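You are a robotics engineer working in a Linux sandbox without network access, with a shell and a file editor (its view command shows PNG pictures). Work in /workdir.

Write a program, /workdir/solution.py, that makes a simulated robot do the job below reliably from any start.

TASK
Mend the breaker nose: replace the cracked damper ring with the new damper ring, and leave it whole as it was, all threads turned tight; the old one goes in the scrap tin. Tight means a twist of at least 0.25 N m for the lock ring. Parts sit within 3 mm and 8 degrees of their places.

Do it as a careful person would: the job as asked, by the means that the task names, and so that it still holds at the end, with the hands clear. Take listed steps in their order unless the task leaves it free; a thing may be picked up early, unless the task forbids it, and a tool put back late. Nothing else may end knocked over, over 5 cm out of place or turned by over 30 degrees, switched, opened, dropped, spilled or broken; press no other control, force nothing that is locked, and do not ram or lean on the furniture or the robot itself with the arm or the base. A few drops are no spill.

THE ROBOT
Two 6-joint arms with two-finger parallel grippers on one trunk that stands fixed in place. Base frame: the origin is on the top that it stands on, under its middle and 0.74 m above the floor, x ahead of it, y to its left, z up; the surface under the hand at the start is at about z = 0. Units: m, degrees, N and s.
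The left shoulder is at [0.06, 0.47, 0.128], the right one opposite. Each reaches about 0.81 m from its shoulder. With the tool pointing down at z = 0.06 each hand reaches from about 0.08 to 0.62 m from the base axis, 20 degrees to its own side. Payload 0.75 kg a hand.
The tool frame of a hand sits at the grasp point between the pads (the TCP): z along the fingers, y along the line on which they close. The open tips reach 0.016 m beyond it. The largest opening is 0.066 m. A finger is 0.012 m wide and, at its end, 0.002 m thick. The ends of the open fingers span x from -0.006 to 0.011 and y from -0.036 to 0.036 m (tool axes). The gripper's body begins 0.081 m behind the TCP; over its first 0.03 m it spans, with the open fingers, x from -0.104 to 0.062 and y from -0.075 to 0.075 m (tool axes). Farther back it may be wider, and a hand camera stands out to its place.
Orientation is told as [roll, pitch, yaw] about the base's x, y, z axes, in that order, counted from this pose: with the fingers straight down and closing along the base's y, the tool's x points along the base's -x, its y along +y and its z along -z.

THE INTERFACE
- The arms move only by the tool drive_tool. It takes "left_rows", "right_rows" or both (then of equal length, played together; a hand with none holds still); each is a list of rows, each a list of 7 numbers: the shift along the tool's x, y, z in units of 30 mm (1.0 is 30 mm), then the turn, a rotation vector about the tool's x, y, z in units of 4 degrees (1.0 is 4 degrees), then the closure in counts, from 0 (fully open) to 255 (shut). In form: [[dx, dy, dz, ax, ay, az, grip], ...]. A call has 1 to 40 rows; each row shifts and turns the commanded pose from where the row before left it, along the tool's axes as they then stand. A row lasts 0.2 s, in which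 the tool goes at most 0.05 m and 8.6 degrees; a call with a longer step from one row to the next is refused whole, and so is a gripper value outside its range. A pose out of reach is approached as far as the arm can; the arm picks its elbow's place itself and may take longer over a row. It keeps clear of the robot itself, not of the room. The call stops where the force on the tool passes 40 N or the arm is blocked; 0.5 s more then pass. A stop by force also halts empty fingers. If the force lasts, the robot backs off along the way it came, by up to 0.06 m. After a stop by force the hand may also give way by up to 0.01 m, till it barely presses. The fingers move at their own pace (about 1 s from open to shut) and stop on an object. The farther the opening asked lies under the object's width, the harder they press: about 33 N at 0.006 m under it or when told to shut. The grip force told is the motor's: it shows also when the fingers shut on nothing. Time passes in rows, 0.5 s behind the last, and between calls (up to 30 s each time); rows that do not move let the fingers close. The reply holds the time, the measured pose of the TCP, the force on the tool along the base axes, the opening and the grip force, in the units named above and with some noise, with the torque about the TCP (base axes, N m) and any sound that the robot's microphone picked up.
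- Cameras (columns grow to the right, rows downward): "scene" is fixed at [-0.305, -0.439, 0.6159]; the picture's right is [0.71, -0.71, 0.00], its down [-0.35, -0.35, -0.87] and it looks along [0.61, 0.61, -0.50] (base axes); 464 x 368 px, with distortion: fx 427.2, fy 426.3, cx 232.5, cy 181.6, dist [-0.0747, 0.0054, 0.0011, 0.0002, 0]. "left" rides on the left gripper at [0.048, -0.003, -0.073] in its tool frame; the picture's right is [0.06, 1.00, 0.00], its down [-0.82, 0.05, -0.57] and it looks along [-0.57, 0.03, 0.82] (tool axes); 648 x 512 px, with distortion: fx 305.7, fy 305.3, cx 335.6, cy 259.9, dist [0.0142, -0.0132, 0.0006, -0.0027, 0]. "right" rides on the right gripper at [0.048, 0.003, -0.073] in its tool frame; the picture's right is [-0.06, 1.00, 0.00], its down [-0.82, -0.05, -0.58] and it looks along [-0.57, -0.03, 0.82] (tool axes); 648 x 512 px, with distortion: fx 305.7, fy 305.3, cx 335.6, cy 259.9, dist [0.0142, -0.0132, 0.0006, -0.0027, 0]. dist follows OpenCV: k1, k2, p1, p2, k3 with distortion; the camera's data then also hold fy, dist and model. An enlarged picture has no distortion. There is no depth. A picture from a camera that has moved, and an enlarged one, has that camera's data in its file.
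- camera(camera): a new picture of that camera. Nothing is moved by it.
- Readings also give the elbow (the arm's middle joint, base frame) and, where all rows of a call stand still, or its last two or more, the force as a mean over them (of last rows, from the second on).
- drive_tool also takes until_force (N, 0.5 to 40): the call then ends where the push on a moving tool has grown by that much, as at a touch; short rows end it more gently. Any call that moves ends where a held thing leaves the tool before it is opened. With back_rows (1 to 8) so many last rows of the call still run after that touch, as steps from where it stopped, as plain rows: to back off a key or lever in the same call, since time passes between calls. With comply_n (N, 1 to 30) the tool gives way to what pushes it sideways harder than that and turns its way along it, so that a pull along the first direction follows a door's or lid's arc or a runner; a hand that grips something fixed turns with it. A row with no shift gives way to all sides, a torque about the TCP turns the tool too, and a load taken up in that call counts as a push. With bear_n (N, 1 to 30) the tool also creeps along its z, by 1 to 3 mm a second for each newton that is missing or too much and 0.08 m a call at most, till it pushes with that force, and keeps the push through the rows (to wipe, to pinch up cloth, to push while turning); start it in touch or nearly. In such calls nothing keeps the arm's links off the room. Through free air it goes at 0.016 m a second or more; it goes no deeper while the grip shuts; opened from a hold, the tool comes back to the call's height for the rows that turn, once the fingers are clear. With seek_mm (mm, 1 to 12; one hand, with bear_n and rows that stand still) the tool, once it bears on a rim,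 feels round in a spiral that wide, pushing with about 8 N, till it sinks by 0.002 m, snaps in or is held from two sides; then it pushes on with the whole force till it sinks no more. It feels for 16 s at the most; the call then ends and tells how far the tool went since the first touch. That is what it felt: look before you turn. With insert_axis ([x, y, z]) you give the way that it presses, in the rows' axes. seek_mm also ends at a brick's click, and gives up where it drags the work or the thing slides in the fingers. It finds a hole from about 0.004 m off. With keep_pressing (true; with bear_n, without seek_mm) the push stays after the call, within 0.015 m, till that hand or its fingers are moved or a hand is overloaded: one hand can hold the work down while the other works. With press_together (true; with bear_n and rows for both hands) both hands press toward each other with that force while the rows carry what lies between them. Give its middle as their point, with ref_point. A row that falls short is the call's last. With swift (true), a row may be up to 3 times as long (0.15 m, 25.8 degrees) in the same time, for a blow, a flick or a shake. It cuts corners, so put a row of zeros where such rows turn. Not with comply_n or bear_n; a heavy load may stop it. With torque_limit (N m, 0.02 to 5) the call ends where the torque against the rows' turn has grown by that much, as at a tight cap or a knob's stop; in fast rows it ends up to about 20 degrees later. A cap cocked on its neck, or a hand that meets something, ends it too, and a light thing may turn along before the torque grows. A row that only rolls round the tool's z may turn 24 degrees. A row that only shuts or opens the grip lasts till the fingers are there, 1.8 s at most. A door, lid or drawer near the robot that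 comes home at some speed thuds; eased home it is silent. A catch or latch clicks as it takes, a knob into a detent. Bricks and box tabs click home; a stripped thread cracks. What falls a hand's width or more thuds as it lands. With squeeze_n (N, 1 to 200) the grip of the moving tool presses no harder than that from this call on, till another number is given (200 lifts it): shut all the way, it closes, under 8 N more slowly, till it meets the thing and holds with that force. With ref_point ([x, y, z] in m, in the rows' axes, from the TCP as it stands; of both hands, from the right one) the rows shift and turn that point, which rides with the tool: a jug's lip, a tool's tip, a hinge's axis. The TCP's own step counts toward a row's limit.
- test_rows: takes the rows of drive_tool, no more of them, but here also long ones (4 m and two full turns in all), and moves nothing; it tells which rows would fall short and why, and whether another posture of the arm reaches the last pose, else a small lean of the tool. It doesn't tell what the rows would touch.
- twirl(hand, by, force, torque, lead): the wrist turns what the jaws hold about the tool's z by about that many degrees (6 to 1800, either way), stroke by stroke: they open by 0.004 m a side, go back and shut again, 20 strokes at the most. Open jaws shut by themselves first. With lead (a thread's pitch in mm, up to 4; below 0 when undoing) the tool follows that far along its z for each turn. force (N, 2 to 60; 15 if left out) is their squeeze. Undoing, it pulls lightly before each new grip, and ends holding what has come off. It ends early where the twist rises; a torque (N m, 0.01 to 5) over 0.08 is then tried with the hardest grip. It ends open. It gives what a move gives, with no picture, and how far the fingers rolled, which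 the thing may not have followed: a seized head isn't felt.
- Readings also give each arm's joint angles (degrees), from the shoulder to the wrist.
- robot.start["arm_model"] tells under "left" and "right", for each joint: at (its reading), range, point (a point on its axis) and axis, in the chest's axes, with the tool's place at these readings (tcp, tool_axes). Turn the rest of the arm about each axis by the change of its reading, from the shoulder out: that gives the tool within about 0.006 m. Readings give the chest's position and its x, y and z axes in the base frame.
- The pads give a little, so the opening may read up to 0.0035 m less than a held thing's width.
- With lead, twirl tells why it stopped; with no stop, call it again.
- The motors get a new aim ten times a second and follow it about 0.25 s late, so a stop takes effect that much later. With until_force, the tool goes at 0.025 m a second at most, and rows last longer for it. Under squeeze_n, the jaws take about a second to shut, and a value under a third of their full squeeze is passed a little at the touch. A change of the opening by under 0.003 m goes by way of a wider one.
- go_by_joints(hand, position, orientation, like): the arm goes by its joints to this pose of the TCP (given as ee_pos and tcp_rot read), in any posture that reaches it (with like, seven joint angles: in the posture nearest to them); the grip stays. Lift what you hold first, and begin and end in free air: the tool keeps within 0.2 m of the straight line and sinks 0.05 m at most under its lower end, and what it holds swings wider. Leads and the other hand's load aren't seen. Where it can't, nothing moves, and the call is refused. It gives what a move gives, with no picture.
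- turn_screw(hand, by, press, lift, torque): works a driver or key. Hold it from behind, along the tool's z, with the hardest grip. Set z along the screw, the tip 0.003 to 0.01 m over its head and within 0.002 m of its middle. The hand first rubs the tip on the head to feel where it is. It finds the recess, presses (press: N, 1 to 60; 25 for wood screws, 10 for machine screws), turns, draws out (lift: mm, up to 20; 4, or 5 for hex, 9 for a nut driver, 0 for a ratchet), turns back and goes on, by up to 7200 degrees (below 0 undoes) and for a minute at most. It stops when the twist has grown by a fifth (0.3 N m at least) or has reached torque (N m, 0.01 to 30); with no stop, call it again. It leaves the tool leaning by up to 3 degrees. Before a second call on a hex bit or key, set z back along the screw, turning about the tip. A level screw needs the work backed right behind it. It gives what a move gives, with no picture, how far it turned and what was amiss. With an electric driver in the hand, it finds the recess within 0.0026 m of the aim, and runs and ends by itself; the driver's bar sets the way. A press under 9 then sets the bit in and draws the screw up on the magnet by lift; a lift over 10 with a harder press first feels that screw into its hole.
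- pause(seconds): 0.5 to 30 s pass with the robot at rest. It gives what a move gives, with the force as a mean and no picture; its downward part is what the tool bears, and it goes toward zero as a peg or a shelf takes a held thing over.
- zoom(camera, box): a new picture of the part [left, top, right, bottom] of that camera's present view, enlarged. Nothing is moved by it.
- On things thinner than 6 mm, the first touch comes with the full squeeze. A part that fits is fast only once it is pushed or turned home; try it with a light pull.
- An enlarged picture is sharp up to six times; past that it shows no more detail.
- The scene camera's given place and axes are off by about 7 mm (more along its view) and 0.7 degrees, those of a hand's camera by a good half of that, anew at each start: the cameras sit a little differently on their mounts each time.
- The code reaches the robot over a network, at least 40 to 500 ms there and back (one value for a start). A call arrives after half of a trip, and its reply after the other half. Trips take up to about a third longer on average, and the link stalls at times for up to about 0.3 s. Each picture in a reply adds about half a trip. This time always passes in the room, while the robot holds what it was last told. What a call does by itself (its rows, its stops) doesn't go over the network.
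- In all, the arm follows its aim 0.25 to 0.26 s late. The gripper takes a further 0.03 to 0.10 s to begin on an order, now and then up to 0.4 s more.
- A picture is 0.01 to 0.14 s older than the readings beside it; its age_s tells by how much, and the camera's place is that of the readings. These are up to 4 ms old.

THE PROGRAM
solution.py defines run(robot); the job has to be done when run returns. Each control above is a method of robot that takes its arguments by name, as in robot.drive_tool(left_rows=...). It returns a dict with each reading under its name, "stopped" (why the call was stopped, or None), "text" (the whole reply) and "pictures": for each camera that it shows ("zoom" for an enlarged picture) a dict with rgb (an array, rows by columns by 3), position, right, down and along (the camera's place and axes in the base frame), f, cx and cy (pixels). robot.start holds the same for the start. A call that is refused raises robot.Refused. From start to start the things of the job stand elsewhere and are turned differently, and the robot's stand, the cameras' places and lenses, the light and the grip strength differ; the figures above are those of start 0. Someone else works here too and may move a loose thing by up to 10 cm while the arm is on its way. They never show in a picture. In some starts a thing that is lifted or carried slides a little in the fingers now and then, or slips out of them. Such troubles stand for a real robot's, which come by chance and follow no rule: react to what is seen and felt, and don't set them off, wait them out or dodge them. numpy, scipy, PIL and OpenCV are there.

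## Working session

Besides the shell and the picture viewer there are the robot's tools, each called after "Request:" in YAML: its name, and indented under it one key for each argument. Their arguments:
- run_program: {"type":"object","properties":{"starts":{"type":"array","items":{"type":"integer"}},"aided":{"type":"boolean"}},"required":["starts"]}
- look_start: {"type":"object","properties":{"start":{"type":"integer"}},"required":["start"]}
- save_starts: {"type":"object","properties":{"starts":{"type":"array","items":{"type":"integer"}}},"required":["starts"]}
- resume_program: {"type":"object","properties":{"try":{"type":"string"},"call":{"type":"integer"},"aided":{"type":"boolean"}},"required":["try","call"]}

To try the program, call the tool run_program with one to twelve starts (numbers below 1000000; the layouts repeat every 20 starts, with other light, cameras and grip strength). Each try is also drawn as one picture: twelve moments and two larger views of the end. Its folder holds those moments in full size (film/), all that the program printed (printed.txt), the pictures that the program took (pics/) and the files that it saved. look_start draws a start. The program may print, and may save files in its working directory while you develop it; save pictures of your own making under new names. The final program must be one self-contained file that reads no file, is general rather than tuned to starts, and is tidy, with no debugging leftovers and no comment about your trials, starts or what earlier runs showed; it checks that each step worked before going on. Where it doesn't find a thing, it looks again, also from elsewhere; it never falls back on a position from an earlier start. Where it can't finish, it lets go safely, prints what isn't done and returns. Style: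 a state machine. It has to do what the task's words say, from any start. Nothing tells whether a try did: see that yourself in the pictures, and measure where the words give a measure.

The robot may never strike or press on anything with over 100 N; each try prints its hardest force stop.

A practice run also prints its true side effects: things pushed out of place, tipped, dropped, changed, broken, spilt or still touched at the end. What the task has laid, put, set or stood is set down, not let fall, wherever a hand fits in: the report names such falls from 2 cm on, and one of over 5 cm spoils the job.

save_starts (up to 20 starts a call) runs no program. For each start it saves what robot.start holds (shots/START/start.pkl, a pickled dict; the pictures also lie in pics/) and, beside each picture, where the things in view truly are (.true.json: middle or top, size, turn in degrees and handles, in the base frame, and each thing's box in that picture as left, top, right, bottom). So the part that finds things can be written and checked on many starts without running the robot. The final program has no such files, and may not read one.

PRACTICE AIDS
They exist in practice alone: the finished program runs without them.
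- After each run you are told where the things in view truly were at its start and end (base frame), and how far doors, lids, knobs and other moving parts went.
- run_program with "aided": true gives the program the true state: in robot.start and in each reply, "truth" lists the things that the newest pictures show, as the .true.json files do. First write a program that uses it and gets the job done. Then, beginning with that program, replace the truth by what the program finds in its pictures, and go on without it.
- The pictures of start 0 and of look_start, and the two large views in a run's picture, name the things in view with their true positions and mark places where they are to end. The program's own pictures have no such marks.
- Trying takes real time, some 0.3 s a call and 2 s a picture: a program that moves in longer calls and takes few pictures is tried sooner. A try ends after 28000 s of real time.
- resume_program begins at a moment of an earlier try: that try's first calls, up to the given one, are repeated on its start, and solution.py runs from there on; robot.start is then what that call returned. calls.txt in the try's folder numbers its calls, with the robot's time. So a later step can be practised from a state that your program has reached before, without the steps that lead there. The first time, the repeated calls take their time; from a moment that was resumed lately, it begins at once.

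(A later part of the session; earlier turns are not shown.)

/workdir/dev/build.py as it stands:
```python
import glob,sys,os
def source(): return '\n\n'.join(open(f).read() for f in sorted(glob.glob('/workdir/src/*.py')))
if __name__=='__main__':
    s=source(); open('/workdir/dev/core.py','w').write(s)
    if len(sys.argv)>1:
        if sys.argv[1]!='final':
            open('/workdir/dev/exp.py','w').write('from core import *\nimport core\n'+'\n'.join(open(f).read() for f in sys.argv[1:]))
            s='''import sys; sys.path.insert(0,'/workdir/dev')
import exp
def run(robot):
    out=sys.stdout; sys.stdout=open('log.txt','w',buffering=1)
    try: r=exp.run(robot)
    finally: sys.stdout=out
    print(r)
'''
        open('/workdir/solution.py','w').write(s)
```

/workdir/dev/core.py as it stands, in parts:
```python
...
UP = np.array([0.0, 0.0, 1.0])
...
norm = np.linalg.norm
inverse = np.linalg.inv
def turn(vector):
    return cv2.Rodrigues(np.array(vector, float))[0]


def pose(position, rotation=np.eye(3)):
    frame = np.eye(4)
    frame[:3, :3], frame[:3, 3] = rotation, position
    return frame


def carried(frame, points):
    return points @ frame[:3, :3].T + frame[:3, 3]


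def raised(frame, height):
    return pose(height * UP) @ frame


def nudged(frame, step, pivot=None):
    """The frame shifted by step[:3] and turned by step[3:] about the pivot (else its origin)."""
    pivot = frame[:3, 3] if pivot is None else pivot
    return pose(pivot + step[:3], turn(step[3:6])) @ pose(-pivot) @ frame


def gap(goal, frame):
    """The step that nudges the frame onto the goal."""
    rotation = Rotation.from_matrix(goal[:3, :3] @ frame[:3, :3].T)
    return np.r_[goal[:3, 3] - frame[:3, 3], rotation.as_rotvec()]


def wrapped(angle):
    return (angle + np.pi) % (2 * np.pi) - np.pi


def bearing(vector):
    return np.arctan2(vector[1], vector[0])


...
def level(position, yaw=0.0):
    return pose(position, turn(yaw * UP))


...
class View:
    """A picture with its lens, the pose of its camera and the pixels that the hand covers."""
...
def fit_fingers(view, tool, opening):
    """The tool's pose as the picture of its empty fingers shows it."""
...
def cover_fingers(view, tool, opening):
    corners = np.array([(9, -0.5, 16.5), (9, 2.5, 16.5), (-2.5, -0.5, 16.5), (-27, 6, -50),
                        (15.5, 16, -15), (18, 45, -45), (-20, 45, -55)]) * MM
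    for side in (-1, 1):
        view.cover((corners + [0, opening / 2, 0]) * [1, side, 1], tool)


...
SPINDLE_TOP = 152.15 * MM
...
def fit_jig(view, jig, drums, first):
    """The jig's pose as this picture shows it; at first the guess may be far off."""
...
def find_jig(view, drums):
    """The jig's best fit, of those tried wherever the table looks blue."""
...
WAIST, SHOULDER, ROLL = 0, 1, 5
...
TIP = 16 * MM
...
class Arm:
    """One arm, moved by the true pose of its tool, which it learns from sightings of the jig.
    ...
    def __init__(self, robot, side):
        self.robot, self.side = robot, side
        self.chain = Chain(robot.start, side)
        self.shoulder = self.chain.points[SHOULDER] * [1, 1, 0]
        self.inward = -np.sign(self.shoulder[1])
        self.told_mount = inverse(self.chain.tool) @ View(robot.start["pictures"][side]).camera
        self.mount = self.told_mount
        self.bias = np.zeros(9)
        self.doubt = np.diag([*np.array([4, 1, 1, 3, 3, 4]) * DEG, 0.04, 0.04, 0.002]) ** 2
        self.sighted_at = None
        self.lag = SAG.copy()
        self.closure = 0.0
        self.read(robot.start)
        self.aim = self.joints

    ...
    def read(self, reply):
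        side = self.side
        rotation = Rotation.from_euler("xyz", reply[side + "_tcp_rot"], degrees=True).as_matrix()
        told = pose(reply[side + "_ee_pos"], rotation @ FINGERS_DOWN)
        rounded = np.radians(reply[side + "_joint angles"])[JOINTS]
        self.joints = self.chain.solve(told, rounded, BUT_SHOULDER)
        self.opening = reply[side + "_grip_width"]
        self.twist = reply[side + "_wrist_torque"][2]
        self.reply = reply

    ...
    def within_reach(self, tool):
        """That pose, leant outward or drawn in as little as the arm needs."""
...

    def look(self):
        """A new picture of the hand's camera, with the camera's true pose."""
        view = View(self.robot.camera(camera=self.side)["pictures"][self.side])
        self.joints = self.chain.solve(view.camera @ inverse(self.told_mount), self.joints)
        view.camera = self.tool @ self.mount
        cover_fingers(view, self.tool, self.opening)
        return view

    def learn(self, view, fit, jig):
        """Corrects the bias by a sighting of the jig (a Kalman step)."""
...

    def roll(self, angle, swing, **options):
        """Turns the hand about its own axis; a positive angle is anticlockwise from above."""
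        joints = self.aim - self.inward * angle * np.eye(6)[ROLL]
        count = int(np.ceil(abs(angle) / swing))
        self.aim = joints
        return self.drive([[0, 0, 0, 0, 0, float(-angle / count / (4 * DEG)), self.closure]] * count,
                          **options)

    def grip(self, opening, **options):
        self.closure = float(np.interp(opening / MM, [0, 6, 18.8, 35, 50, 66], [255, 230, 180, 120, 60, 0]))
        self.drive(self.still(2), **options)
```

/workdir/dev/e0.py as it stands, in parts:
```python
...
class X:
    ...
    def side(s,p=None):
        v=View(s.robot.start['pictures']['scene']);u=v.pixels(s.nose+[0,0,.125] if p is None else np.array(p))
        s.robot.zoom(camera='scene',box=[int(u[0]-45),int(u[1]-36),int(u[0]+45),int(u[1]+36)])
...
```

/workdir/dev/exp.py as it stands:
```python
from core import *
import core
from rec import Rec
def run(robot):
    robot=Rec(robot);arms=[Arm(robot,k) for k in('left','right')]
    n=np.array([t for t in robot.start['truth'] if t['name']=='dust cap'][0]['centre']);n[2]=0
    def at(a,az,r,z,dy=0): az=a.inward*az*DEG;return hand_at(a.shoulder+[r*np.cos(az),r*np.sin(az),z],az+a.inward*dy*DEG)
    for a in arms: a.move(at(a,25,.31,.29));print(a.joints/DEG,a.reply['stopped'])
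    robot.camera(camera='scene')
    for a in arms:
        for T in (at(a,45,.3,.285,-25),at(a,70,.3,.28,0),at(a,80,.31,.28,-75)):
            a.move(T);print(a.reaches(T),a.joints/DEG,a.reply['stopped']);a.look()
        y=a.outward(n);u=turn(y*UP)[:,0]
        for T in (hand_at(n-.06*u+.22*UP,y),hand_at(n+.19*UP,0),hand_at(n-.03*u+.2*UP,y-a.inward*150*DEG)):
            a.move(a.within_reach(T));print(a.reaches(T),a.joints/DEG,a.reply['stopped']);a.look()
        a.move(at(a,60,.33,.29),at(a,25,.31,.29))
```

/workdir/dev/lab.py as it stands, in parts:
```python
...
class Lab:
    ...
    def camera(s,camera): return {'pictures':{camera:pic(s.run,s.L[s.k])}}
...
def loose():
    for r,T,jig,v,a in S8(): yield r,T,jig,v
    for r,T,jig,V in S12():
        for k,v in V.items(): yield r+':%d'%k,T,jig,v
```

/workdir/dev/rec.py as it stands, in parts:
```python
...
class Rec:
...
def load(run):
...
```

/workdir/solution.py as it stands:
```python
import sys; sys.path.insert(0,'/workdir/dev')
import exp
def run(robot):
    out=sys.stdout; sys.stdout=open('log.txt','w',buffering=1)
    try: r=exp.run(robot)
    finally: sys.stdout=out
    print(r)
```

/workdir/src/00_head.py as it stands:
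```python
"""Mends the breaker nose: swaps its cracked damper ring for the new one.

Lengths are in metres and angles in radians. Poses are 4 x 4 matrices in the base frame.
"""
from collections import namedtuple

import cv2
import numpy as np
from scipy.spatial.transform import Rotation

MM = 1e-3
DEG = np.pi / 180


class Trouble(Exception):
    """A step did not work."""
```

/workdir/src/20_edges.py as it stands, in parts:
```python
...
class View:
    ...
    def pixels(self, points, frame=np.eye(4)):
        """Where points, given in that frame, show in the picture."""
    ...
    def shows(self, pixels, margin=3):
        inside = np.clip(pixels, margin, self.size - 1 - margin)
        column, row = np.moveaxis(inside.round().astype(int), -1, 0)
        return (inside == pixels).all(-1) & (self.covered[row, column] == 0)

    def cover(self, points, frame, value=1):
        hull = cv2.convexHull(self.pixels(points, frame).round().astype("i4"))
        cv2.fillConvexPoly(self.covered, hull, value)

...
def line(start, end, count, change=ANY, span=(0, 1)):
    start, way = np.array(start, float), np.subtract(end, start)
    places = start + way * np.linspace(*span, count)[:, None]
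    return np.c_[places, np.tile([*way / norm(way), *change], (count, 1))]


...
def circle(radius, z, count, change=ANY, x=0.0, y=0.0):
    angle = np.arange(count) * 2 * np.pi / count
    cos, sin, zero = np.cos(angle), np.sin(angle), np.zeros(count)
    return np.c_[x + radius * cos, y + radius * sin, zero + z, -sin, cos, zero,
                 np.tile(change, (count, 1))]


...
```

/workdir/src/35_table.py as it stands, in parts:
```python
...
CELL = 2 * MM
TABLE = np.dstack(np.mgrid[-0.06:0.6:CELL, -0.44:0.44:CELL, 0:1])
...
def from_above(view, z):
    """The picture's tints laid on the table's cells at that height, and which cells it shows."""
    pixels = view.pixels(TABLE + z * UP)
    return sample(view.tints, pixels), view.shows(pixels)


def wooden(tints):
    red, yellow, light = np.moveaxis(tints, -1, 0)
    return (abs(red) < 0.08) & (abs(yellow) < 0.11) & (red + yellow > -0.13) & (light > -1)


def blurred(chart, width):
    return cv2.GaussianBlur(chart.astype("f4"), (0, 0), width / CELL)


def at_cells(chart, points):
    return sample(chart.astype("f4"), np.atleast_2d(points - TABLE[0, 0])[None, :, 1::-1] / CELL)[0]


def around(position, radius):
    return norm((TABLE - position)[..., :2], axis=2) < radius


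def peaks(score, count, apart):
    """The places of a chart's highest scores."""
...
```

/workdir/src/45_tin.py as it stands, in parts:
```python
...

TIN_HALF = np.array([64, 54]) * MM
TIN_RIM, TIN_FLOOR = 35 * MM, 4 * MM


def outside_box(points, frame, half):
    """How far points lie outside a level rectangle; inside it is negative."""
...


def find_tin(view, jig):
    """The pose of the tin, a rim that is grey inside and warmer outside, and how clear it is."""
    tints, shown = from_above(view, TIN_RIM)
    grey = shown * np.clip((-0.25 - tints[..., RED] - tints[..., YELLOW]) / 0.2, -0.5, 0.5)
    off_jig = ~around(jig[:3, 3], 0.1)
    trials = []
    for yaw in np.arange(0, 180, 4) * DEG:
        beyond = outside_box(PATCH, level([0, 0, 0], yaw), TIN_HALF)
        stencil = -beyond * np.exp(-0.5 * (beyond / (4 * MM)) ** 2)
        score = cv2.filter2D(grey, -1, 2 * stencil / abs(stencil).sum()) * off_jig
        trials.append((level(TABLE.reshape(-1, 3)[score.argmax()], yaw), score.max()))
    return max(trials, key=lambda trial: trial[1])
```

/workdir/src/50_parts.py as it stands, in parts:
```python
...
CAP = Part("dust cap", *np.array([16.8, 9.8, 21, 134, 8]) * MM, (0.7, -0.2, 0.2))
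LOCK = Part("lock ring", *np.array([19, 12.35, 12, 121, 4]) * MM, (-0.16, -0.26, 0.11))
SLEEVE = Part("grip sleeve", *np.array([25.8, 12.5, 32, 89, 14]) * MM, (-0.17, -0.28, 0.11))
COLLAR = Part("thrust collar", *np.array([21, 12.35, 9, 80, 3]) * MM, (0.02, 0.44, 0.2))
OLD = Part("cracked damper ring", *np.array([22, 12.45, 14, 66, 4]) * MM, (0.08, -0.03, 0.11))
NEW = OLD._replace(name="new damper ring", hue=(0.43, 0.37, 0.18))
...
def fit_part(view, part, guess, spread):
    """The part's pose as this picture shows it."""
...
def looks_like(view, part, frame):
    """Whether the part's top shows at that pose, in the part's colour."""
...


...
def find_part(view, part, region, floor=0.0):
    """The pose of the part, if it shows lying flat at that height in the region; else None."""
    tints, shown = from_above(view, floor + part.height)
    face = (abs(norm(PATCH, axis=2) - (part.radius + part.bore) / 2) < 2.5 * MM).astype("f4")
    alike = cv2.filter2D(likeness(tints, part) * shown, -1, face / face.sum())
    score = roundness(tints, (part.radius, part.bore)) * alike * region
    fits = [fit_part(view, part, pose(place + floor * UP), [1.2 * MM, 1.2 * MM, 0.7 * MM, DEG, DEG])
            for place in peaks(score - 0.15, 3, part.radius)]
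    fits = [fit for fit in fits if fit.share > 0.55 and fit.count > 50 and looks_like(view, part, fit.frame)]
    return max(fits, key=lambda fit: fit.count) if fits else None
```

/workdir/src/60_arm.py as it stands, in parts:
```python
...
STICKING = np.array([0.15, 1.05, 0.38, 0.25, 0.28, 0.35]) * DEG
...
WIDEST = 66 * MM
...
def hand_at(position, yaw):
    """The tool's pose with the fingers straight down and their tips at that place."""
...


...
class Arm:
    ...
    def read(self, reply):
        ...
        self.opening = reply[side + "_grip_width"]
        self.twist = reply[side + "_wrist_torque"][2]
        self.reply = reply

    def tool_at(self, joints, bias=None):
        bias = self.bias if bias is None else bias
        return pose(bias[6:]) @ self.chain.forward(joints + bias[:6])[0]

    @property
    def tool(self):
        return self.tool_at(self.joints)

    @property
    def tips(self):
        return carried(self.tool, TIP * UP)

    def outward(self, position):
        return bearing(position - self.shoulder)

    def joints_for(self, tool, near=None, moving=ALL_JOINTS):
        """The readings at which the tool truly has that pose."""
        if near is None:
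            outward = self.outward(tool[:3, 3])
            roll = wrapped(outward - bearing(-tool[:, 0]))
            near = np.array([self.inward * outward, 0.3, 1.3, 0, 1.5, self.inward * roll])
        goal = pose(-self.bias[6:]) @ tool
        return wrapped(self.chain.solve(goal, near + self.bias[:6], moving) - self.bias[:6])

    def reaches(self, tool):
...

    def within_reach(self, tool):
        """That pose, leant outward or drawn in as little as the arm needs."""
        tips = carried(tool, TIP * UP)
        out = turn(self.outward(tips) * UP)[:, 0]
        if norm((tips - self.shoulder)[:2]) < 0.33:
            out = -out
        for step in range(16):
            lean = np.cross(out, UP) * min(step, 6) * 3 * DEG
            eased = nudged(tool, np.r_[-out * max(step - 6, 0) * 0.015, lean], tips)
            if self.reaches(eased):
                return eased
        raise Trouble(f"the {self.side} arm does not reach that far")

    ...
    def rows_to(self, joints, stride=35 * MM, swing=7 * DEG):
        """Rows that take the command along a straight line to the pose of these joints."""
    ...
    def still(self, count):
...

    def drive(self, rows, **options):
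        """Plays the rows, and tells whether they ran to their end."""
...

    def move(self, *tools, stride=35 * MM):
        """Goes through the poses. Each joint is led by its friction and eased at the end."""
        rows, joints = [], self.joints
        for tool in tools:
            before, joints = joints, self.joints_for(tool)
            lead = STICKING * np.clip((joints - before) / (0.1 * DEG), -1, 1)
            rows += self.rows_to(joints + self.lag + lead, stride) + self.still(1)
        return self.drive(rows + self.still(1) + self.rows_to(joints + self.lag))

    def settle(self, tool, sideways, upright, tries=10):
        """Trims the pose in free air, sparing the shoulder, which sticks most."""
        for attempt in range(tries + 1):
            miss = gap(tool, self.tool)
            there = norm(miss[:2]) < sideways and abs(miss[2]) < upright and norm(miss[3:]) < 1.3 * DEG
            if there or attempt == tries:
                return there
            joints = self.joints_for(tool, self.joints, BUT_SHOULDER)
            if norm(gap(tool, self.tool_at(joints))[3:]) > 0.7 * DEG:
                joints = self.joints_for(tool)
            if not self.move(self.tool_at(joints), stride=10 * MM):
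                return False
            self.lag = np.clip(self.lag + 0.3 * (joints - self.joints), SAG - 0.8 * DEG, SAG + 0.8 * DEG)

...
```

```bash
cd /workdir && python3 - <<'E'
s=open('src/00_head.py').read()
s=s.replace("from collections import namedtuple\n","from collections import namedtuple\nfrom enum import Enum\n")
open('src/00_head.py','w').write(s)

s=open('src/50_parts.py').read()
s=s.replace('''    fits = [fit_part(view, part, pose(place + floor * UP), [1.2 * MM, 1.2 * MM, 0.7 * MM, DEG, DEG])
            for place in peaks(score - 0.15, 3, part.radius)]
    fits = [fit for fit in fits if fit.share > 0.55 and fit.count > 50 and looks_like(view, part, fit.frame)]
    return max(fits, key=lambda fit: fit.count) if fits else None
''','''    fits = [fit_part(view, part, pose(place + floor * UP), [1.2 * MM, 1.2 * MM, 0.7 * MM, DEG, DEG])
            for place in peaks(score - 0.15, 3, part.radius)]
    fits = [fit for fit in fits if fit.share > 0.58 and fit.count > 50 and looks_like(view, part, fit.frame)]
    return max(fits, key=lambda fit: fit.count).frame[:3, 3] if fits else None


def drum(radius, foot, top):
    return np.vstack([circle(radius, z, 24)[:, PLACE] for z in (foot, top)])
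''').replace('"""The pose of the part, if','"""The place of the part, if')
open('src/50_parts.py','w').write(s)

s=open('src/60_arm.py').read()
i=s.index('    def move(');j=s.index('    def settle(')
s=s[:i]+'''    def move(self, *tools, stride=35 * MM, halt=1):
        """Goes through the poses. Each joint is led by its friction and eased at the end."""
        rows, joints = [], self.joints
        for tool in tools:
            before, joints = joints, self.joints_for(tool)
            lead = STICKING * np.clip((joints - before) / (0.1 * DEG), -1, 1)
            rows += self.rows_to(joints + self.lag + lead, stride) + self.still(halt)
        if not self.drive(rows + self.still(2 - halt) + self.rows_to(joints + self.lag)):
            raise Trouble(f"the {self.side} arm was stopped: {self.reply['stopped'] or 'out of reach'}")

    def glide(self, tool, stride=4 * MM):
        """Goes there slowly, along a straight line."""
        start, way = self.tool, gap(tool, self.tool)
        count = int(np.ceil(max(1, norm(way[:3]) / stride)))
        self.move(*(nudged(start, way * (step + 1) / count) for step in range(count)), halt=0)

'''+s[j:]
s=s.replace('''            if not self.move(self.tool_at(joints), stride=10 * MM):
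                return False
''','''            self.move(self.tool_at(joints), stride=10 * MM)
''')
s=s.replace('''    def outward(self, position):''','''    @property
    def yaw(self):
        return bearing(-self.tool[:, 0])

    def distance(self, position):
        return norm((position - self.shoulder - self.bias[6:])[:2])

    def post(self, swing, distance, height, roll=0):
        """A pose at that distance from the shoulder; swing and roll are in degrees, inward."""
        way = turn(self.inward * swing * DEG * UP)[:, 0]
        return hand_at(self.shoulder + distance * way + height * UP, self.inward * (swing + roll) * DEG)

    def outward(self, position):''').replace("if norm((tips - self.shoulder)[:2]) < 0.33:","if self.distance(tips) < 0.36:")
open('src/60_arm.py','w').write(s)
E
cat > src/70_bench.py <<'E'
# ---------------------------------------------------------------- what stands on the bench

WHOLE = [NEW, COLLAR, SLEEVE, LOCK, CAP]
PLATE_HALF = np.array([56, 62]) * MM
SHAFT_TOP = 134 * MM


def open_for(part):
    return min(2 * part.radius + 14 * MM, WIDEST)


def underside(opening):
    """Points on the hand's fingers, camera and body, in the tool's frame."""
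    def slab(back, front, half, rise):
        return np.array([(x, y, 16 - rise) for x in np.linspace(back, front, int(front - back) // 8 + 2)
                         for y in np.linspace(-half, half, int(half) // 4 + 2)]) * MM

    half = opening / 2 / MM
    return np.vstack([slab(-3, 9, half + 2, 0), slab(-9, 12, half + 9, 15), slab(-14, 15, half + 16, 31),
                      slab(-27, 18, half + 42, 60), slab(30, 68, 22, 72), slab(-104, 62, 75, 97)])


class Bench:
    """What is known of the jig, the tin, the parts and the free table round them."""

    def __init__(self):
        self.jig = self.tin = None
        self.stack = [OLD, COLLAR, SLEEVE, LOCK, CAP]
        self.loose = {}
        self.wood = np.zeros(TABLE.shape[:2], bool)
        self.from_tall = None

    @property
    def nose(self):
        return self.jig[:3, 3]

    @property
    def drums(self):
        return [(part.radius + MM, part.seat, part.seat + part.height) for part in self.stack]

    def in_tin(self, position):
        return outside_box(position, self.tin, TIN_HALF) < -15 * MM

    def floor(self, position):
        return TIN_FLOOR if self.in_tin(position) else 0.0

    def cover_nose(self, view):
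        for radius, foot, top in [*JIG_DRUMS, *self.drums]:
            if view.shows(view.pixels(drum(radius, foot, top), self.jig)).any():
                view.cover(drum(radius + MM, foot, top), self.jig)

    def chart(self, views):
        """Charts the bare table, the tin and whatever else is big enough to be tall."""
        for view in views:
            self.cover_nose(view)
            tints, shown = from_above(view, 0)
            eye = view.camera[:3, 3]
            self.wood |= blurred(wooden(tints) & shown & around(eye, 1.4 * eye[2]), 3 * MM) > 0.7
        tin, clearness = max((find_tin(view, ~around(self.nose, 0.1)) for view in views),
                             key=lambda trial: trial[1])
        if clearness < 0.6:
            raise Trouble("the scrap tin was not seen")
        self.tin = tin
        low = (self.wood | (outside_box(TABLE, self.jig, PLATE_HALF) < 15 * MM)
               | (outside_box(TABLE, tin, TIN_HALF) < 15 * MM))
        self.from_tall = depth_in(depth_in(~low) < 32 * MM) - np.maximum(depth_in(~low), 32 * MM)

    def find(self, view, part, near=None):
        """Looks for a loose part in the picture, and notes its place if it shows."""
        region = self.from_tall > 0
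        if near is not None:
            region = region & around(near, 0.14)
        place = find_part(view, part, region, 0.0 if near is None else self.floor(near))
        if place is not None:
            self.loose[part] = place
        return place

    def clearance(self, points, part):
        """How far the points keep from all things but that part."""
        z = points[:, 2]
        posts = [(self.nose, radius, top) for radius, _, top in [*JIG_DRUMS, *self.drums]]
        posts += [(place, other.radius, other.height) for other, place in self.loose.items() if other != part]
        gaps = [np.maximum(norm((points - place)[:, :2], axis=1) - radius, z - top)
                for place, radius, top in posts]
        return np.min([*gaps, np.maximum(outside_box(points, self.jig, PLATE_HALF), z - 12 * MM),
                       np.maximum(abs(outside_box(points, self.tin, TIN_HALF - MM)) - 2 * MM, z - TIN_RIM),
                       at_cells(self.from_tall, points) + 0.3 * z])

    def best_grasp(self, arm, part, place, liked_yaw=None):
        """The hand's pose at a part lying there, and how far it keeps from other things."""
        outward = arm.outward(place)
        liked_yaw = outward if liked_yaw is None else liked_yaw
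        shape, trials = underside(open_for(part)), []
        for yaw in [liked_yaw, *(outward + np.arange(-160, 161, 10) * DEG)]:
            tool = hand_at(place + part.pinch * UP, yaw)
            room = self.clearance(carried(tool, shape), part)
            trials.append((min(room, 20 * MM) - 2 * MM * abs(wrapped(yaw - liked_yaw)), room, tool))
        _, room, tool = max(trials, key=lambda trial: trial[0])
        return tool, room if arm.reaches(raised(tool, 45 * MM)) and arm.reaches(tool) else -1

    def serves(self, arm, part, place):
        """Whether the arm can take or leave the part at that place; None stands for the spindle."""
        if place is None:
            return arm.reaches(hand_at(self.nose + (SHAFT_TOP + 6 * MM + part.pinch) * UP, arm.outward(self.nose)))
        return self.best_grasp(arm, part, place)[1] > 0

    def free_spot(self, part, arms):
        """A place on the bare table, near the nose, where these arms can leave and take the part."""
        free = (depth_in(self.wood) > part.radius + 22 * MM) & (outside_box(TABLE, self.tin, TIN_HALF) > 55 * MM)
        for other, place in self.loose.items():
            free &= ~around(place, part.radius + other.radius + 42 * MM)
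        cost = norm((TABLE - self.nose)[..., :2], axis=2)
        for arm in arms:
            cost += 0.8 * np.maximum(abs(norm(TABLE - arm.shoulder - arm.bias[6:], axis=2) - 0.39), 0.05)
        for place in peaks(free / cost, 60, 12 * MM):
            if all(self.best_grasp(arm, part, place)[1] > 18 * MM for arm in arms):
                return place
        raise Trouble(f"there is no free place for the {part.name}")
E
python3 - <<'E'
s=open('/workdir/src/35_table.py').read()
s=s.replace('''def at_cells''','''def depth_in(region):
    """How far each cell lies inside the region."""
    return CELL * cv2.distanceTransform(region.astype("u1"), cv2.DIST_L2, 5)


def at_cells''')
open('/workdir/src/35_table.py','w').write(s)
s=open('/workdir/src/45_tin.py').read()
s=s.replace("find_tin(view, jig)","find_tin(view, region)").replace("    off_jig = ~around(jig[:3, 3], 0.1)\n","").replace("* off_jig","* region")
open('/workdir/src/45_tin.py','w').write(s)
E
cut -c1-200 runs/009_start8/log.txt | head -70
```

```text
214 held 0.79 [ 1.1 -0.  19.7] [0.5 0. ] jig 0.95 174 [ 0.3  0.6 -0.2]
217 over 0 0 [ -0.4   0.3 159.1] [-0.2 -0.5] [3.5, 5.5, 3.0] []
218 in [ -0.2   0.9 140.7] [-0.4 -0.5] [1.4, 2.6, -0.2] []
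219 in [  0.7   0.3 117.1] [-0.3 -0.6] [0.0, -1.5, -0.9] []
220 out [ -1.8  -0.4 167.4] [-0.  -0.2] [-4.7, -12.8, -7.4] []
221 held 0.81 [ 1.1 -0.  19.7] [0.5 0. ] jig 0.95 179 [ 0.1 -0.2 -0.1]
224 over 1.5 0 [  1.5  -0.  158.2] [-0.1 -0.4] [2.3, 6.3, 2.5] []
225 in [  0.7   0.7 140.8] [-0.2 -0.5] [3.1, 8.7, 1.6] []
226 in [  1.1  -0.1 117. ] [-0.3 -0.5] [1.1, 1.4, -1.6] []
227 out [ -1.1  -0.7 168.3] [-0.2 -0.2] [4.0, 13.1, 4.8] []
228 held 0.82 [ 1.1 -0.  19.7] [0.5 0. ] jig 0.95 176 [-0.1  0.2  0.1]
232 over 0 -2 [  0.1  -1.  158.2] [-0.4 -0.7] [3.3, 6.5, 0.4] []
233 in [ -0.5  -1.5 142.1] [-0.2 -0.6] [1.1, 1.7, -1.9] []
234 in [  0.5  -0.1 119.6] [-0.5 -1.2] [-4.8, -11.8, -11.9] []
235 out [ -0.5  -2.2 170.8] [-0.2 -0.5] [-4.6, -13.4, -9.2] []
236 held 0.80 [ 1.1 -0.  19.7] [0.5 0. ] jig 0.95 178 [ 0.  -0.1 -0.1]
239 over -2.5 0 [ -2.9   0.7 158.7] [-0.2 -0.8] [6.3, 15.9, 6.0] []
240 in [ -1.8  -0.3 142.2] [-0.3 -0.4] [-1.6, -3.7, -2.3] []
241 in [ -1.8   0.9 133.5] [-0.8 -1.9] [-1.2, -6.4, 6.4] []
244 seek [ 0.8  0.1 66.4] [1.6 1.9] [-3.1, -10.9, 4.2] ['the right tool went since the first touch: [0.0031, 0.0007, -0.0668]']
245 out [ -1.3   0.5 159.2] [0.9 1.4] [1.4, 2.0, -1.1] []
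246 held 0.81 [ 0.4 -0.  20.3] [ 2. -0.] jig 0.95 175 [-0.1  0.   0.1]
250 over 0 3 [ -0.1   3.2 151.7] [-0.  -0.6] [4.5, 13.6, 3.5] []
251 in [ -0.9   2.6 138.3] [-0.1 -0.8] [-0.5, -1.4, -3.4] []
252 in [ -0.1   3.2 134.2] [-0.9 -2.9] [-1.8, -3.7, 8.8] []
255 seek [ 1.   0.9 66.9] [ 0.3 -2.7] [-0.1, 6.0, 7.0] ['the right tool went since the first touch: [0.0013, -0.0028, -0.0663]']
256 out [  2.8  -1.9 165.4] [-0.4 -0.6] [5.3, 15.8, 6.6] []
257 held 0.76 [-0.5 -0.1 21.3] [-0.8 -0. ] jig 0.95 181 [ 0.2 -0.   0.1]
261 over 3.5 0 [  5.6  -2.2 153.6] [0.6 1.7] [4.9, 16.4, 4.8] []
262 in [  3.5  -1.9 140.3] [0.9 1.3] [3.5, 14.0, 4.0] []
263 in [  3.6  -1.6 133.7] [ 0.  -0.2] [-2.0, -3.8, 7.7] []
266 seek [  1.3   0.6 118.1] [2.6 1.3] [3.9, 7.5, 3.6] ['the right tool went since the first touch: [-0.0015, 0.0025, -0.0154]', 'stopped in row 4 (right hand): it sank and bears again, or is held fro
267 out [ -1.7  -1.7 184.6] [-0.2 -0.9] [-3.4, -8.5, -7.5] []
268 held 0.85 [ 0.2 -0.  20.7] [-4.4 -0.2] jig 0.95 177 [-0.1  0.  -0.2]
272 over 0 -4 [  0.2  -3.4 167.4] [1.3 2.8] [5.4, 14.1, 4.5] []
273 in [ -0.4  -3.  150.4] [1.4 2.9] [-1.3, -4.9, -3.1] []
274 in [  0.   -2.3 134.1] [1.2 2.5] [4.3, 11.6, 10.8] []
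277 seek [ 0.9 -0.4 88. ] [2.4 5.1] [5.6, 14.2, 9.4] ['the right tool went since the first touch: [0.0012, 0.0031, -0.0458]', 'stopped in row 4 (right hand): it sank and bears again, or is held from t
278 out [ -0.4  -1.  176.1] [1.3 3. ] [6.9, 17.4, 7.4] []
279 held 0.82 [-0.4 -0.  21. ] [-1.8 -0.1] jig 0.95 176 [ 0.  -0.   0.1]
281 over -5 0 [ -5.6   0.5 158.7] [0.7 1. ] [4.8, 14.3, 0.8] []
282 in [ -5.3   0.6 151.8] [0.2 0.2] [3.0, 10.6, 3.0] []
283 in [ -5.1   1.5 150.8] [-0.7 -2. ] [-3.0, -5.3, 14.6] []
286 seek [  0.5  -1.3 130. ] [ 0.8 -2.7] [2.7, 5.2, 2.6] ['the right tool went since the first touch: [0.0059, -0.0032, -0.0209]', 'stopped in row 4 (right hand): it sank and bears again, or is held f
287 out [ -1.9  -0.5 177.2] [0.6 0.9] [-1.8, -2.7, -2.5] []
```

```bash
cd /workdir && cat > src/80_job.py <<'E'
# ---------------------------------------------------------------- the job

State = Enum("State", "SURVEY CHOOSE UNSCREW TAKE_OFF PUT_DOWN SEARCH PICK_UP SLIDE_ON SCREW "
                      "INSPECT RECOVER GIVE_UP WITHDRAW DONE")
CARRY = 175 * MM
PITCH = 1.5 * MM
THREAD = 3 * 360 * DEG
STROKE = 300 * DEG
TIGHT, WELL_TIGHT = 0.36, 0.45  # N m as read: the twist asked for, the wrist's friction and a margin
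MOST_TROUBLES = 14


class Job:
    """The state machine. Each state is a method of its name, which returns the next state."""

    def __init__(self, robot):
        self.robot = robot
        self.bench = Bench()
        self.arms = [Arm(robot, side) for side in ("left", "right")]
        self.arm = self.arms[1]
        self.part = None
        self.held = None
        self.parked_yaw = {}
        self.undone = 0.0
        self.tight = True
        self.troubles = 0

    def run(self):
        state = State.SURVEY
        while state != State.DONE:
            state = self.step(state)

    def step(self, state):
        try:
            return getattr(self, state.name.lower())()
        except (Trouble, self.robot.Refused) as trouble:
            print(f"{state.name}: {trouble}")
            self.troubles += 1
            if state in (State.GIVE_UP, State.WITHDRAW):
                return State(state.value + 1)
            return State.RECOVER if self.troubles < MOST_TROUBLES else State.GIVE_UP

    # Moving

    def aloft(self, tool):
        """The pose above this one at which the hand and its load pass over the spindle."""
        lowest = (tool @ self.held)[2, 3] if self.held is not None else tool[2, 3] - TIP
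        return self.arm.within_reach(raised(tool, max(0, CARRY - lowest)))

    def travel(self, tool):
        """Goes up, and across to above that pose."""
        self.arm.move(self.aloft(self.arm.tool), self.aloft(tool))

    def rest(self):
        arm = self.arm
        arm.move(self.aloft(arm.tool), arm.post(70, 0.32, 0.3), arm.post(25, 0.33, 0.32))

    def use(self, arm):
        if arm is not self.arm:
            self.rest()
            self.arm = arm
            arm.move(arm.post(70, 0.31, 0.29))

    def at_nose(self, height, roll=0.0):
        """The hand's pose with its fingertips at that height on the spindle."""
        return hand_at(self.bench.nose + height * UP, self.arm.outward(self.bench.nose) + roll)

    def placing(self, tool, place):
        """That pose of the hand, shifted so that the held part's foot is at the place."""
        return pose(place - (tool @ self.held)[:3, 3]) @ tool

    def straddle(self, tool):
        """Brings the open fingers round the part."""
        arm = self.arm
        above = arm.tool[2, 3] - tool[2, 3]
        if above > 15 * MM:
            arm.settle(raised(tool, above), 2.5 * MM, 8 * MM)
            arm.glide(raised(tool, 3 * MM), 8 * MM)
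        if not (arm.settle(tool, 0.8 * MM, 1.2 * MM, 6) or arm.settle(tool, 1.5 * MM, 2 * MM)):
            raise Trouble(f"the fingers did not settle round the {self.part.name}")

    def pinch(self):
        self.arm.grip(2 * self.part.radius - 9 * MM)
        if not self.grips():
            raise Trouble(f"the fingers missed the {self.part.name}")

    def grips(self):
        return self.arm.squeeze > 8 and abs(self.arm.opening + 1.3 * MM - 2 * self.part.radius) < 2 * MM

    def let_go(self):
        self.arm.grip(open_for(self.part))
        self.held = None

    def press(self, tool, distance):
        """Commands the hand that far up or down along the pose's upright; tells how far it went."""
        before = self.arm.tool[2, 3]
        self.arm.glide(raised(tool, before + distance - tool[2, 3]))
        return (self.arm.tool[2, 3] - before) * np.sign(distance)

    @property
    def foot(self):
        return (self.arm.tool @ self.held)[2, 3]

    # Looking

    def look(self):
        """A picture from the working hand; it also tells how the held part lies in the fingers."""
        arm, part, view = self.arm, self.part, self.arm.look()
        if self.held is not None:
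            body = drum(part.radius + MM, 0, part.height)
            view.cover(body, arm.tool @ self.held, 0)
            fit = fit_part(view, part, arm.tool @ self.held, [3 * MM, 0.3 * MM, 2 * MM, 0.2 * DEG, 3 * DEG])
            if fit.share > 0.5:
                self.held = inverse(arm.tool) @ fit.frame
            cover_fingers(view, arm.tool, arm.opening)
            view.cover(body, arm.tool @ self.held)
        return view

    def sight(self, least=0.8):
        """A picture by which the arm, if the jig shows well, corrects where it takes itself to be."""
        view = self.look()
        fit = fit_jig(view, self.bench.jig, self.bench.drums, False)
        if fit.share > least and fit.count > 90:
            self.arm.learn(view, fit, self.bench.jig)
        return view

    def height_on_spindle(self, part):
        """Looks from above at what height the part's foot is on the spindle; None if it isn't there."""
        jig = self.bench.jig
        top = part.seat + part.height
        self.travel(self.at_nose(CARRY))
        view = self.sight()
        view.cover(drum(part.bore + 1.7 * MM, top, max(top, SHAFT_TOP)), jig)
        view.cover(drum(10.5 * MM, top, SPINDLE_TOP), jig)
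        fit = fit_part(view, part, raised(jig, part.seat + MM), [0.4 * MM, 0.4 * MM, 3 * MM, DEG, DEG])
        return fit.frame[2, 3] if fit.share > 0.5 and looks_like(view, part, fit.frame) else None

    # States

    def survey(self):
        """Each arm finds the jig and looks at it from all round; the pictures chart the table."""
        bench, views = self.bench, []
        for arm in self.arms:
            self.use(arm)
            arm.grip(WIDEST)
            for swing, roll in [(70, 0), (55, 0), (85, 0), (70, -40)]:
                arm.move(arm.post(swing, 0.3, 0.28, roll))
                view = arm.look(find_mount=True)
                fit = find_jig(view, bench.drums)
                if fit.share > 0.62 and fit.count > 120:
                    break
            else:
                raise Trouble("the jig was not seen")
            if bench.jig is None:
                bench.jig = level(fit.frame[:3, 3] * [1, 1, 0], bearing(fit.frame[:, 0]))
            arm.learn(view, fit, bench.jig)
            views.append(view)
            for back, height, roll in [(60, 220, 0), (30, 200, -150), (0, 190, -65)]:
                way = turn(arm.outward(bench.nose) * UP)[:, 0]
                self.travel(pose(-back * MM * way) @ self.at_nose(height * MM, arm.inward * roll * DEG))
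                views.append(self.sight(0.72))
            for swing, roll in [(80, -75), (50, -20)]:
                arm.move(arm.post(swing, 0.31, 0.29, roll))
                views.append(self.look())
        bench.chart(views)
        for view in views:
            if bench.find(view, NEW) is not None:
                break
        return State.CHOOSE

    def choose(self):
        """Picks the next step from where the parts are."""
        bench, stack = self.bench, self.bench.stack
        if stack != WHOLE[:len(stack)]:
            self.part = stack[-1]
            self.use(self.carrier(None))
            return State.UNSCREW if self.part == LOCK and self.undone < THREAD else State.TAKE_OFF
        if stack[-1:] == [LOCK] and not self.tight:
            self.part = LOCK
            self.use(self.carrier(None))
            return State.SCREW
        if OLD not in bench.loose or not bench.in_tin(bench.loose[OLD]):
            self.part = OLD
        elif stack != WHOLE:
            self.part = WHOLE[len(stack)]
        else:
            return State.INSPECT
        if self.part not in bench.loose:
            return State.SEARCH
        self.use(self.carrier(bench.loose[self.part]))
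        return State.PICK_UP

    def carrier(self, place):
        """The arm to take the part at that place: if possible one that also reaches its goal."""
        bench = self.bench
        goal = bench.tin[:3, 3] if self.part == OLD else None
        arms = [arm for arm in self.arms if bench.serves(arm, self.part, place)]
        if not arms:
            raise Trouble(f"no hand gets at the {self.part.name}")
        return min(arms, key=lambda arm: (not bench.serves(arm, self.part, goal), max(
            arm.distance(bench.nose if end is None else end) for end in (place, goal))))

    def regrip_lock(self, roll):
        """Takes the lock ring with the wrist wound back by that roll; returns the hand's pose."""
        arm = self.arm
        tool = self.at_nose(LOCK.seat + LOCK.pinch + PITCH * min(self.undone, THREAD) / (360 * DEG), roll)
        self.let_go()
        if norm(gap(tool, arm.tool)[:3]) < 12 * MM:
            arm.move(raised(hand_at(carried(tool, TIP * UP), arm.yaw), 5 * MM))
            arm.roll(arm.inward * (arm.joints - arm.joints_for(tool))[ROLL], 23 * DEG)
        else:
            self.travel(tool)
        self.sight()
        self.straddle(tool)
        self.pinch()
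        return tool

    def unscrew(self):
        self.regrip_lock(-STROKE / 2)
        self.tight = False
        self.undone += self.arm.roll(STROKE, 15 * DEG)
        return State.UNSCREW if self.undone < THREAD + 60 * DEG else State.TAKE_OFF

    def take_off(self):
        arm, part, bench = self.arm, self.part, self.bench
        if part == LOCK:
            tool = self.regrip_lock(0)
        else:
            tool = self.at_nose(part.seat + part.pinch) @ pose([-PAD, 0, 0])
            self.let_go()
            self.travel(tool)
            self.sight()
            self.straddle(tool)
            self.pinch()
        held = inverse(arm.tool) @ level(carried(tool, TIP * UP) - part.pinch * UP, arm.yaw)
        start = arm.tool[2, 3]
        for pull in (10, 15, 20, 25, 30) if part == CAP else (10, 15):
            arm.glide(raised(tool, pull * MM))
            if arm.tool[2, 3] > start + 6 * MM:
                break
        else:
            arm.glide(tool)
            self.undone = min(self.undone, THREAD - DEG)
            raise Trouble(f"the {part.name} does not come off")
        self.held = held
        bench.stack.pop()
        self.draw_off()
        return State.PUT_DOWN

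    def draw_off(self):
        """Lifts the held part along the spindle till it is clear."""
        for height in (SHAFT_TOP + 6 * MM, CARRY):
            if self.foot < height - 5 * MM:
                tool = self.placing(hand_at(self.bench.nose, self.arm.yaw), self.bench.nose + height * UP)
                self.arm.glide(self.arm.within_reach(tool), 5 * MM)
        if not self.grips():
            raise Trouble(f"the {self.part.name} slipped")

    def put_down(self):
        """Sets the held part down: the old ring in the tin, any other on a free spot."""
        arm, part, bench = self.arm, self.part, self.bench
        scrap = part == OLD and bench.serves(arm, OLD, bench.tin[:3, 3])
        place, tool = self.over_tin() if scrap else self.over_free_spot()
        arm.move(self.placing(tool, place + 45 * MM * UP))
        self.look()
        tool = self.placing(tool, place)
        arm.glide(raised(tool, 6 * MM), 8 * MM)
        for _ in range(4):
            if self.press(tool, -7 * MM) < 3.5 * MM and self.foot < place[2] + 3 * MM or self.foot < place[2]:
                break
        if self.foot > place[2] + 6 * MM:
            raise Trouble(f"the {part.name} met something on its way down")
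        self.let_go()
        bench.loose[part], self.parked_yaw[part] = place, arm.yaw
        arm.glide(raised(tool, 45 * MM), 10 * MM)
        if bench.find(self.look(), part, place) is None:
            del bench.loose[part]
        return State.CHOOSE

    def over_tin(self):
        bench = self.bench
        for aside in (0, 0, 40, -40, 80):
            place = bench.tin[:3, 3] + TIN_FLOOR * UP
            tool, room = bench.best_grasp(self.arm, OLD, place)
            if room < 0:
                raise Trouble("the hand does not get into the tin")
            self.travel(raised(tool, 0.19) @ pose([-aside * MM, 0, 0]))
            view = self.look()
            bench.cover_nose(view)
            tin, clearness = find_tin(view, around(place, 0.14) & ~around(bench.nose, 0.1))
            if clearness > 0.5:
                bench.tin = tin
                if norm((tin[:3, 3] - place)[:2]) < 12 * MM:
                    return tin[:3, 3] + TIN_FLOOR * UP, tool
        raise Trouble("the scrap tin was not seen")

    def over_free_spot(self):
        bench, part = self.bench, self.part
        passing_on = part == OLD or not bench.serves(self.arm, part, None)
        for _ in range(5):
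            place = bench.free_spot(part, self.arms if passing_on else [self.arm])
            tool = bench.best_grasp(self.arm, part, place)[0]
            self.travel(tool)
            view = self.look()
            tints, shown = from_above(view, 0)
            taken = blurred(shown & ~wooden(tints), 3 * MM) > 0.7
            taken &= around(place, part.radius + 12 * MM)
            if taken.sum() < 25:
                return place, tool
            bench.wood &= ~taken
        raise Trouble(f"there is no free place for the {part.name}")

    def search(self):
        """Looks over the whole table for the part, with one hand after the other."""
        for arm in sorted(self.arms, key=lambda arm: arm is not self.arm):
            self.use(arm)
            for post in [(70, 0.31, 0.29, 0), (50, 0.31, 0.29, -20), (90, 0.31, 0.29, 0),
                         (70, 0.4, 0.26, -150), (85, 0.42, 0.24, -80), (60, 0.44, 0.24, 70)]:
                self.travel(arm.post(*post))
                view = self.look()
                self.bench.cover_nose(view)
                if self.bench.find(view, self.part) is not None:
                    return State.CHOOSE
        raise Trouble(f"the {self.part.name} was not seen")

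    def pick_up(self):
        """Closes in on a loose part, looking again at each height, as it may have been moved."""
        arm, part, bench = self.arm, self.part, self.bench
        first = bench.loose[part]
        tool = bench.best_grasp(arm, part, first, self.parked_yaw.get(part))[0] @ pose([-PAD, 0, 0])
        self.let_go()
        self.travel(tool)
        for height in (None, 45 * MM):
            if height:
                arm.move(raised(tool, height))
            before = bench.loose.pop(part)
            place = bench.find(self.look(), part, before)
            if place is None or norm(place - first) > 15 * MM:
                raise Trouble(f"the {part.name} is not where it was")
            tool = pose(place - before) @ tool
        self.straddle(tool)
        self.pinch()
        self.held = inverse(arm.tool) @ level(bench.loose.pop(part), arm.yaw)
        arm.glide(raised(tool, 45 * MM), 10 * MM)
        return self.deliver()

    def deliver(self):
        """The state that brings the held part on."""
        stack = self.bench.stack + [self.part]
        fits = stack == WHOLE[:len(stack)] and self.bench.serves(self.arm, self.part, None)
        return State.SLIDE_ON if fits else State.PUT_DOWN

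    def slide_on(self):
        arm, part, bench = self.arm, self.part, self.bench
        seat = part.seat + (3.5 * MM if part == LOCK else 0)
        self.travel(self.at_nose(0))
        for offset in [(0, 0), (0, 0), (1, 0), (-1, 0), (0, 1), (0, -1)]:
            self.sight()
            over = self.placing(self.at_nose(0), bench.nose + np.r_[offset, 0] * 1.2 * MM + 159 * MM * UP)
            arm.settle(over, 0.5 * MM, 3 * MM)
            if self.lower_to(over, seat):
                break
            self.draw_off()
        else:
            raise Trouble(f"the {part.name} does not go onto the spindle")
        self.let_go()
        bench.stack.append(part)
        if part == LOCK:
            self.undone = THREAD
        arm.glide(self.aloft(self.at_nose(0)), 10 * MM)
        self.height_on_spindle(part)
        return State.CHOOSE

    def lower_to(self, tool, seat):
        """Feels the held part down the spindle, pressing lightly; tells whether it reached the seat."""
        stalls = 0
        while stalls < 2:
            on_shaft = self.foot < SHAFT_TOP - 4 * MM
            depth = max(self.foot - seat + 4 * MM, 7 * MM) if on_shaft else 9 * MM
            if self.part == CAP and self.foot < SPINDLE_TOP - 5 * MM:
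                depth = (13 + 6 * stalls) * MM
            stalls = stalls + 1 if self.press(tool, -depth) < 1.5 * MM else 0
            if self.foot < seat + 0.7 * MM:
                return True
        return self.foot < seat + 2.5 * MM

    def screw(self):
        arm = self.arm
        self.press(self.regrip_lock(STROKE / 2), -6 * MM)
        turned = arm.roll(-STROKE, 10 * DEG, torque_limit=0.15)
        self.undone += turned
        if self.undone < -2 * THREAD:
            raise Trouble("the lock ring's thread does not take")
        if not arm.reply["stopped"]:
            return State.SCREW
        if self.undone > 200 * DEG:
            raise Trouble("the lock ring stuck before its seat")
        twists = []
        while len(twists) < 8 and max(twists, default=0) < WELL_TIGHT:
            arm.roll(-2 * DEG, 2 * DEG)
            twists.append(arm.twist)
        self.let_go()
        if max(twists) < TIGHT:
            raise Trouble("the lock ring is not tight yet")
        self.tight, self.undone = True, 0.0
        return State.CHOOSE

    def inspect(self):
        return State.WITHDRAW

    def recover(self):
        """Gets the hand clear, and finds out where the part in hand has got to."""
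        arm, part, bench = self.arm, self.part, self.bench
        if bench.from_tall is None:
            return State.SURVEY
        at_spindle = norm((arm.tips - bench.nose)[:2]) < 25 * MM
        if self.held is not None and self.grips():
            if at_spindle:
                self.draw_off()
            return self.deliver()
        lost = self.held is not None
        self.let_go()
        arm.glide(self.aloft(arm.tool), 10 * MM)
        if lost and self.height_on_spindle(part) is not None:
            bench.stack.append(part)
        return State.CHOOSE

    def give_up(self):
        print("Not done")
        if self.held is not None and self.grips():
            self.put_down()
        self.arm.grip(WIDEST)
        return State.WITHDRAW

    def withdraw(self):
        self.rest()
        return State.DONE


def run(robot):
    Job(robot).run()
E
python3 - <<'E'
s=open('/workdir/src/60_arm.py').read()
s=s.replace('''        self.twist =''','''        self.squeeze = reply[side + "_gripper_force"]
        self.twist =''')
s=s.replace('''    def look(self):
''','''    def look(self, find_mount=False):
''').replace('''        view.camera = self.tool @ self.mount
        cover_fingers''','''        if find_mount:
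            view.camera = self.tool @ self.told_mount
            fit = fit_fingers(view, self.tool, self.opening)
            if fit.count > self.mount_count:
                self.mount, self.mount_count = inverse(fit.frame) @ view.camera, fit.count
        view.camera = self.tool @ self.mount
        cover_fingers''')
s=s.replace('''        self.told_mount = inverse(self.chain.tool) @ View(robot.start["pictures"][side]).camera
        self.mount = self.told_mount
''','''        view = View(robot.start["pictures"][side])
        fit = fit_fingers(view, self.chain.tool, robot.start[side + "_grip_width"])
        self.told_mount = inverse(self.chain.tool) @ view.camera
        self.mount, self.mount_count = inverse(fit.frame) @ view.camera, fit.count
''')
i=s.index('    def roll(');j=s.index('    def grip(')
s=s[:i]+'''    def roll(self, angle, swing, **options):
        """Turns the hand about its own axis, anticlockwise from above; tells how far it turned."""
        before = self.joints[ROLL]
        count = int(np.ceil(abs(angle) / swing))
        self.aim = self.aim - self.inward * angle * np.eye(6)[ROLL]
        self.drive([[0, 0, 0, 0, 0, float(-angle / count / (4 * DEG)), self.closure]] * count, **options)
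        return self.inward * (before - self.joints[ROLL])

'''+s[j:]
open('/workdir/src/60_arm.py','w').write(s)
s=open('/workdir/src/80_job.py').read()
s=s.replace("PITCH = ","PAD = 1.5 * MM\nPITCH = ")
open('/workdir/src/80_job.py','w').write(s)
E
cat > dev/j.py <<'E'
"""Development harness: logs what the job does."""
from rec import Rec
import pickle,time,traceback,copy
np.set_printoptions(precision=1,suppress=True,linewidth=200)
SHORT={'dust cap':'cap','lock ring':'lock','grip sleeve':'sleeve','thrust collar':'collar','cracked damper ring':'old','new damper ring':'new','scrap tin':'tin','breaker leaflet':'leaf','extension bar':'bar'}
G={'truth':{},'notes':[]}
def note(s): G['notes'].append('%d %s'%(G['robot'].n,s));print('!!',s)
def wrap(owner,name,after):
    f=getattr(owner,name)
    def g(*a,**k):
        r=f(*a,**k);after(r,*a,**k);return r
    setattr(owner,name,g)
def after_drive(r,a,rows,**k):
    j=G['job'];n=j.bench.nose if j.bench.jig is not None else 0;R=a.reply;fr=[f.name for f in traceback.extract_stack()[:-2] if f.name not in('g','step','run','loop','<module>')][-3:]
    ex=[l[:110] for l in R['text'].split('\n') if not l.startswith(('left','right','chest','t:'))]
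    print(G['robot'].n,a.side[0],'/'.join(fr),len(rows),(a.tips-n)/MM,a.tool[:2,2]/DEG,'j6 %.0f w %.1f g %.0f'%(a.joints[5]/DEG,a.opening/MM,a.squeeze),np.round(R[a.side+'_force']),a.twist,
          ('foot %s'%(((a.tool@j.held)[:3,3]-n)/MM) if j.held is not None else ''),ex or '')
    if 'truth' in R: truth(R)
def truth(R):
    for t in R.get('truth') or []:
        if 'centre' in t and t['name'] in SHORT:
            k=SHORT[t['name']];c=np.r_[t['centre'][:2],t['foot_top_z'][0]]/MM;o=G['truth'].get(k)
            if k=='cap' and 'nose' not in G: G['nose']=c*[1,1,0]
            if o is None or abs(o[0]-c).max()>1.1 or abs(o[1]-t['tilt'])>1: print('   T',k,c-G.get('nose',0),'tilt',t['tilt'],'yaw',t['yaw']);G['truth'][k]=(c,t['tilt'])
wrap(core.Arm,'drive',after_drive)
wrap(core.Arm,'look',lambda r,a,**k:(print(G['robot'].n,'look'),truth(G['robot'].last),pickle.dump((G['robot'].n,r.camera,a.tool,a.opening,G['job'].bench.jig,G['job'].held,G['job'].part,list(G['job'].bench.stack)),G['views']),G['views'].flush()))
wrap(core,'fit_jig',lambda r,v,jig,*a:print('   jig %.2f'%r.share,r.count,(carried(r.frame,.15*UP)-carried(jig,.15*UP))/MM))
def after_part(r,v,p,g,s):
    if sys._getframe(2).f_code.co_name not in('find_part','<listcomp>'):
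        a=G['job'].arm;H=inverse(a.tool)@r.frame;print('   part',SHORT[p.name],'%.2f'%r.share,r.count,'tool',H[:3,3]/MM,H[:2,2]/DEG,'world',(r.frame[:3,3]-G['job'].bench.nose)/MM,looks_like(v,p,r.frame))
wrap(core,'fit_part',after_part)
wrap(core,'find_part',lambda r,v,p,*a:print('   find',SHORT[p.name],None if r is None else (r-G['job'].bench.nose)/MM))
wrap(core,'find_tin',lambda r,*a:r[1]>.5 and print('   tin %.2f'%r[1],(r[0][:3,3]-G['job'].bench.nose)/MM))
def save(job,state):
    r=job.robot;job.robot=None
    for a in job.arms:a.robot=None
    pickle.dump((r.n,job,state.name,G['truth'],G.get('nose',0)),open(f'state_{r.n}.pkl','wb'));job.robot=r
    for a in job.arms:a.robot=r
def loop(job,state):
    t0=time.time();G['job']=job;G['views']=open('views.pkl','wb')
    while state!=State.DONE:
        save(job,state);print('==',job.robot.n,state.name,job.part and SHORT[job.part.name],'t %.0f real %.0f'%(job.arm.reply['t'],time.time()-t0));n=job.troubles;old=state
        try: state=job.step(state)
        except Exception: traceback.print_exc(file=sys.stdout);note('CRASH '+traceback.format_exc()[-200:]);break
        if job.troubles>n: sys.stdout.flush();note('%s %s'%(job.part and SHORT[job.part.name],open('log.txt').read().strip().split('\n')[-1][-70:]))
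    return 'calls %d t %.0f real %.0f %s'%(job.robot.n,job.arm.reply['t'],time.time()-t0,G['notes'])
def run(robot):
    robot=G['robot']=Rec(robot)
    if robot.start['t']>1:
        n,job,state,G['truth'],G['nose']=pickle.load(open(open('/workdir/dev/resume.txt').read().strip(),'rb'));robot.n=n;job.robot=robot
        for a in job.arms:a.robot=robot
        return loop(job,State[state])
    truth(robot.start)
    return loop(Job(robot),State.SURVEY)
E
sed -i 's/MOST_TROUBLES = 14/MOST_TROUBLES = 6/' src/80_job.py; python3 dev/build.py dev/j.py; python3 -m pyflakes dev/core.py
```

```text
python3.13: No module named pyflakes
```

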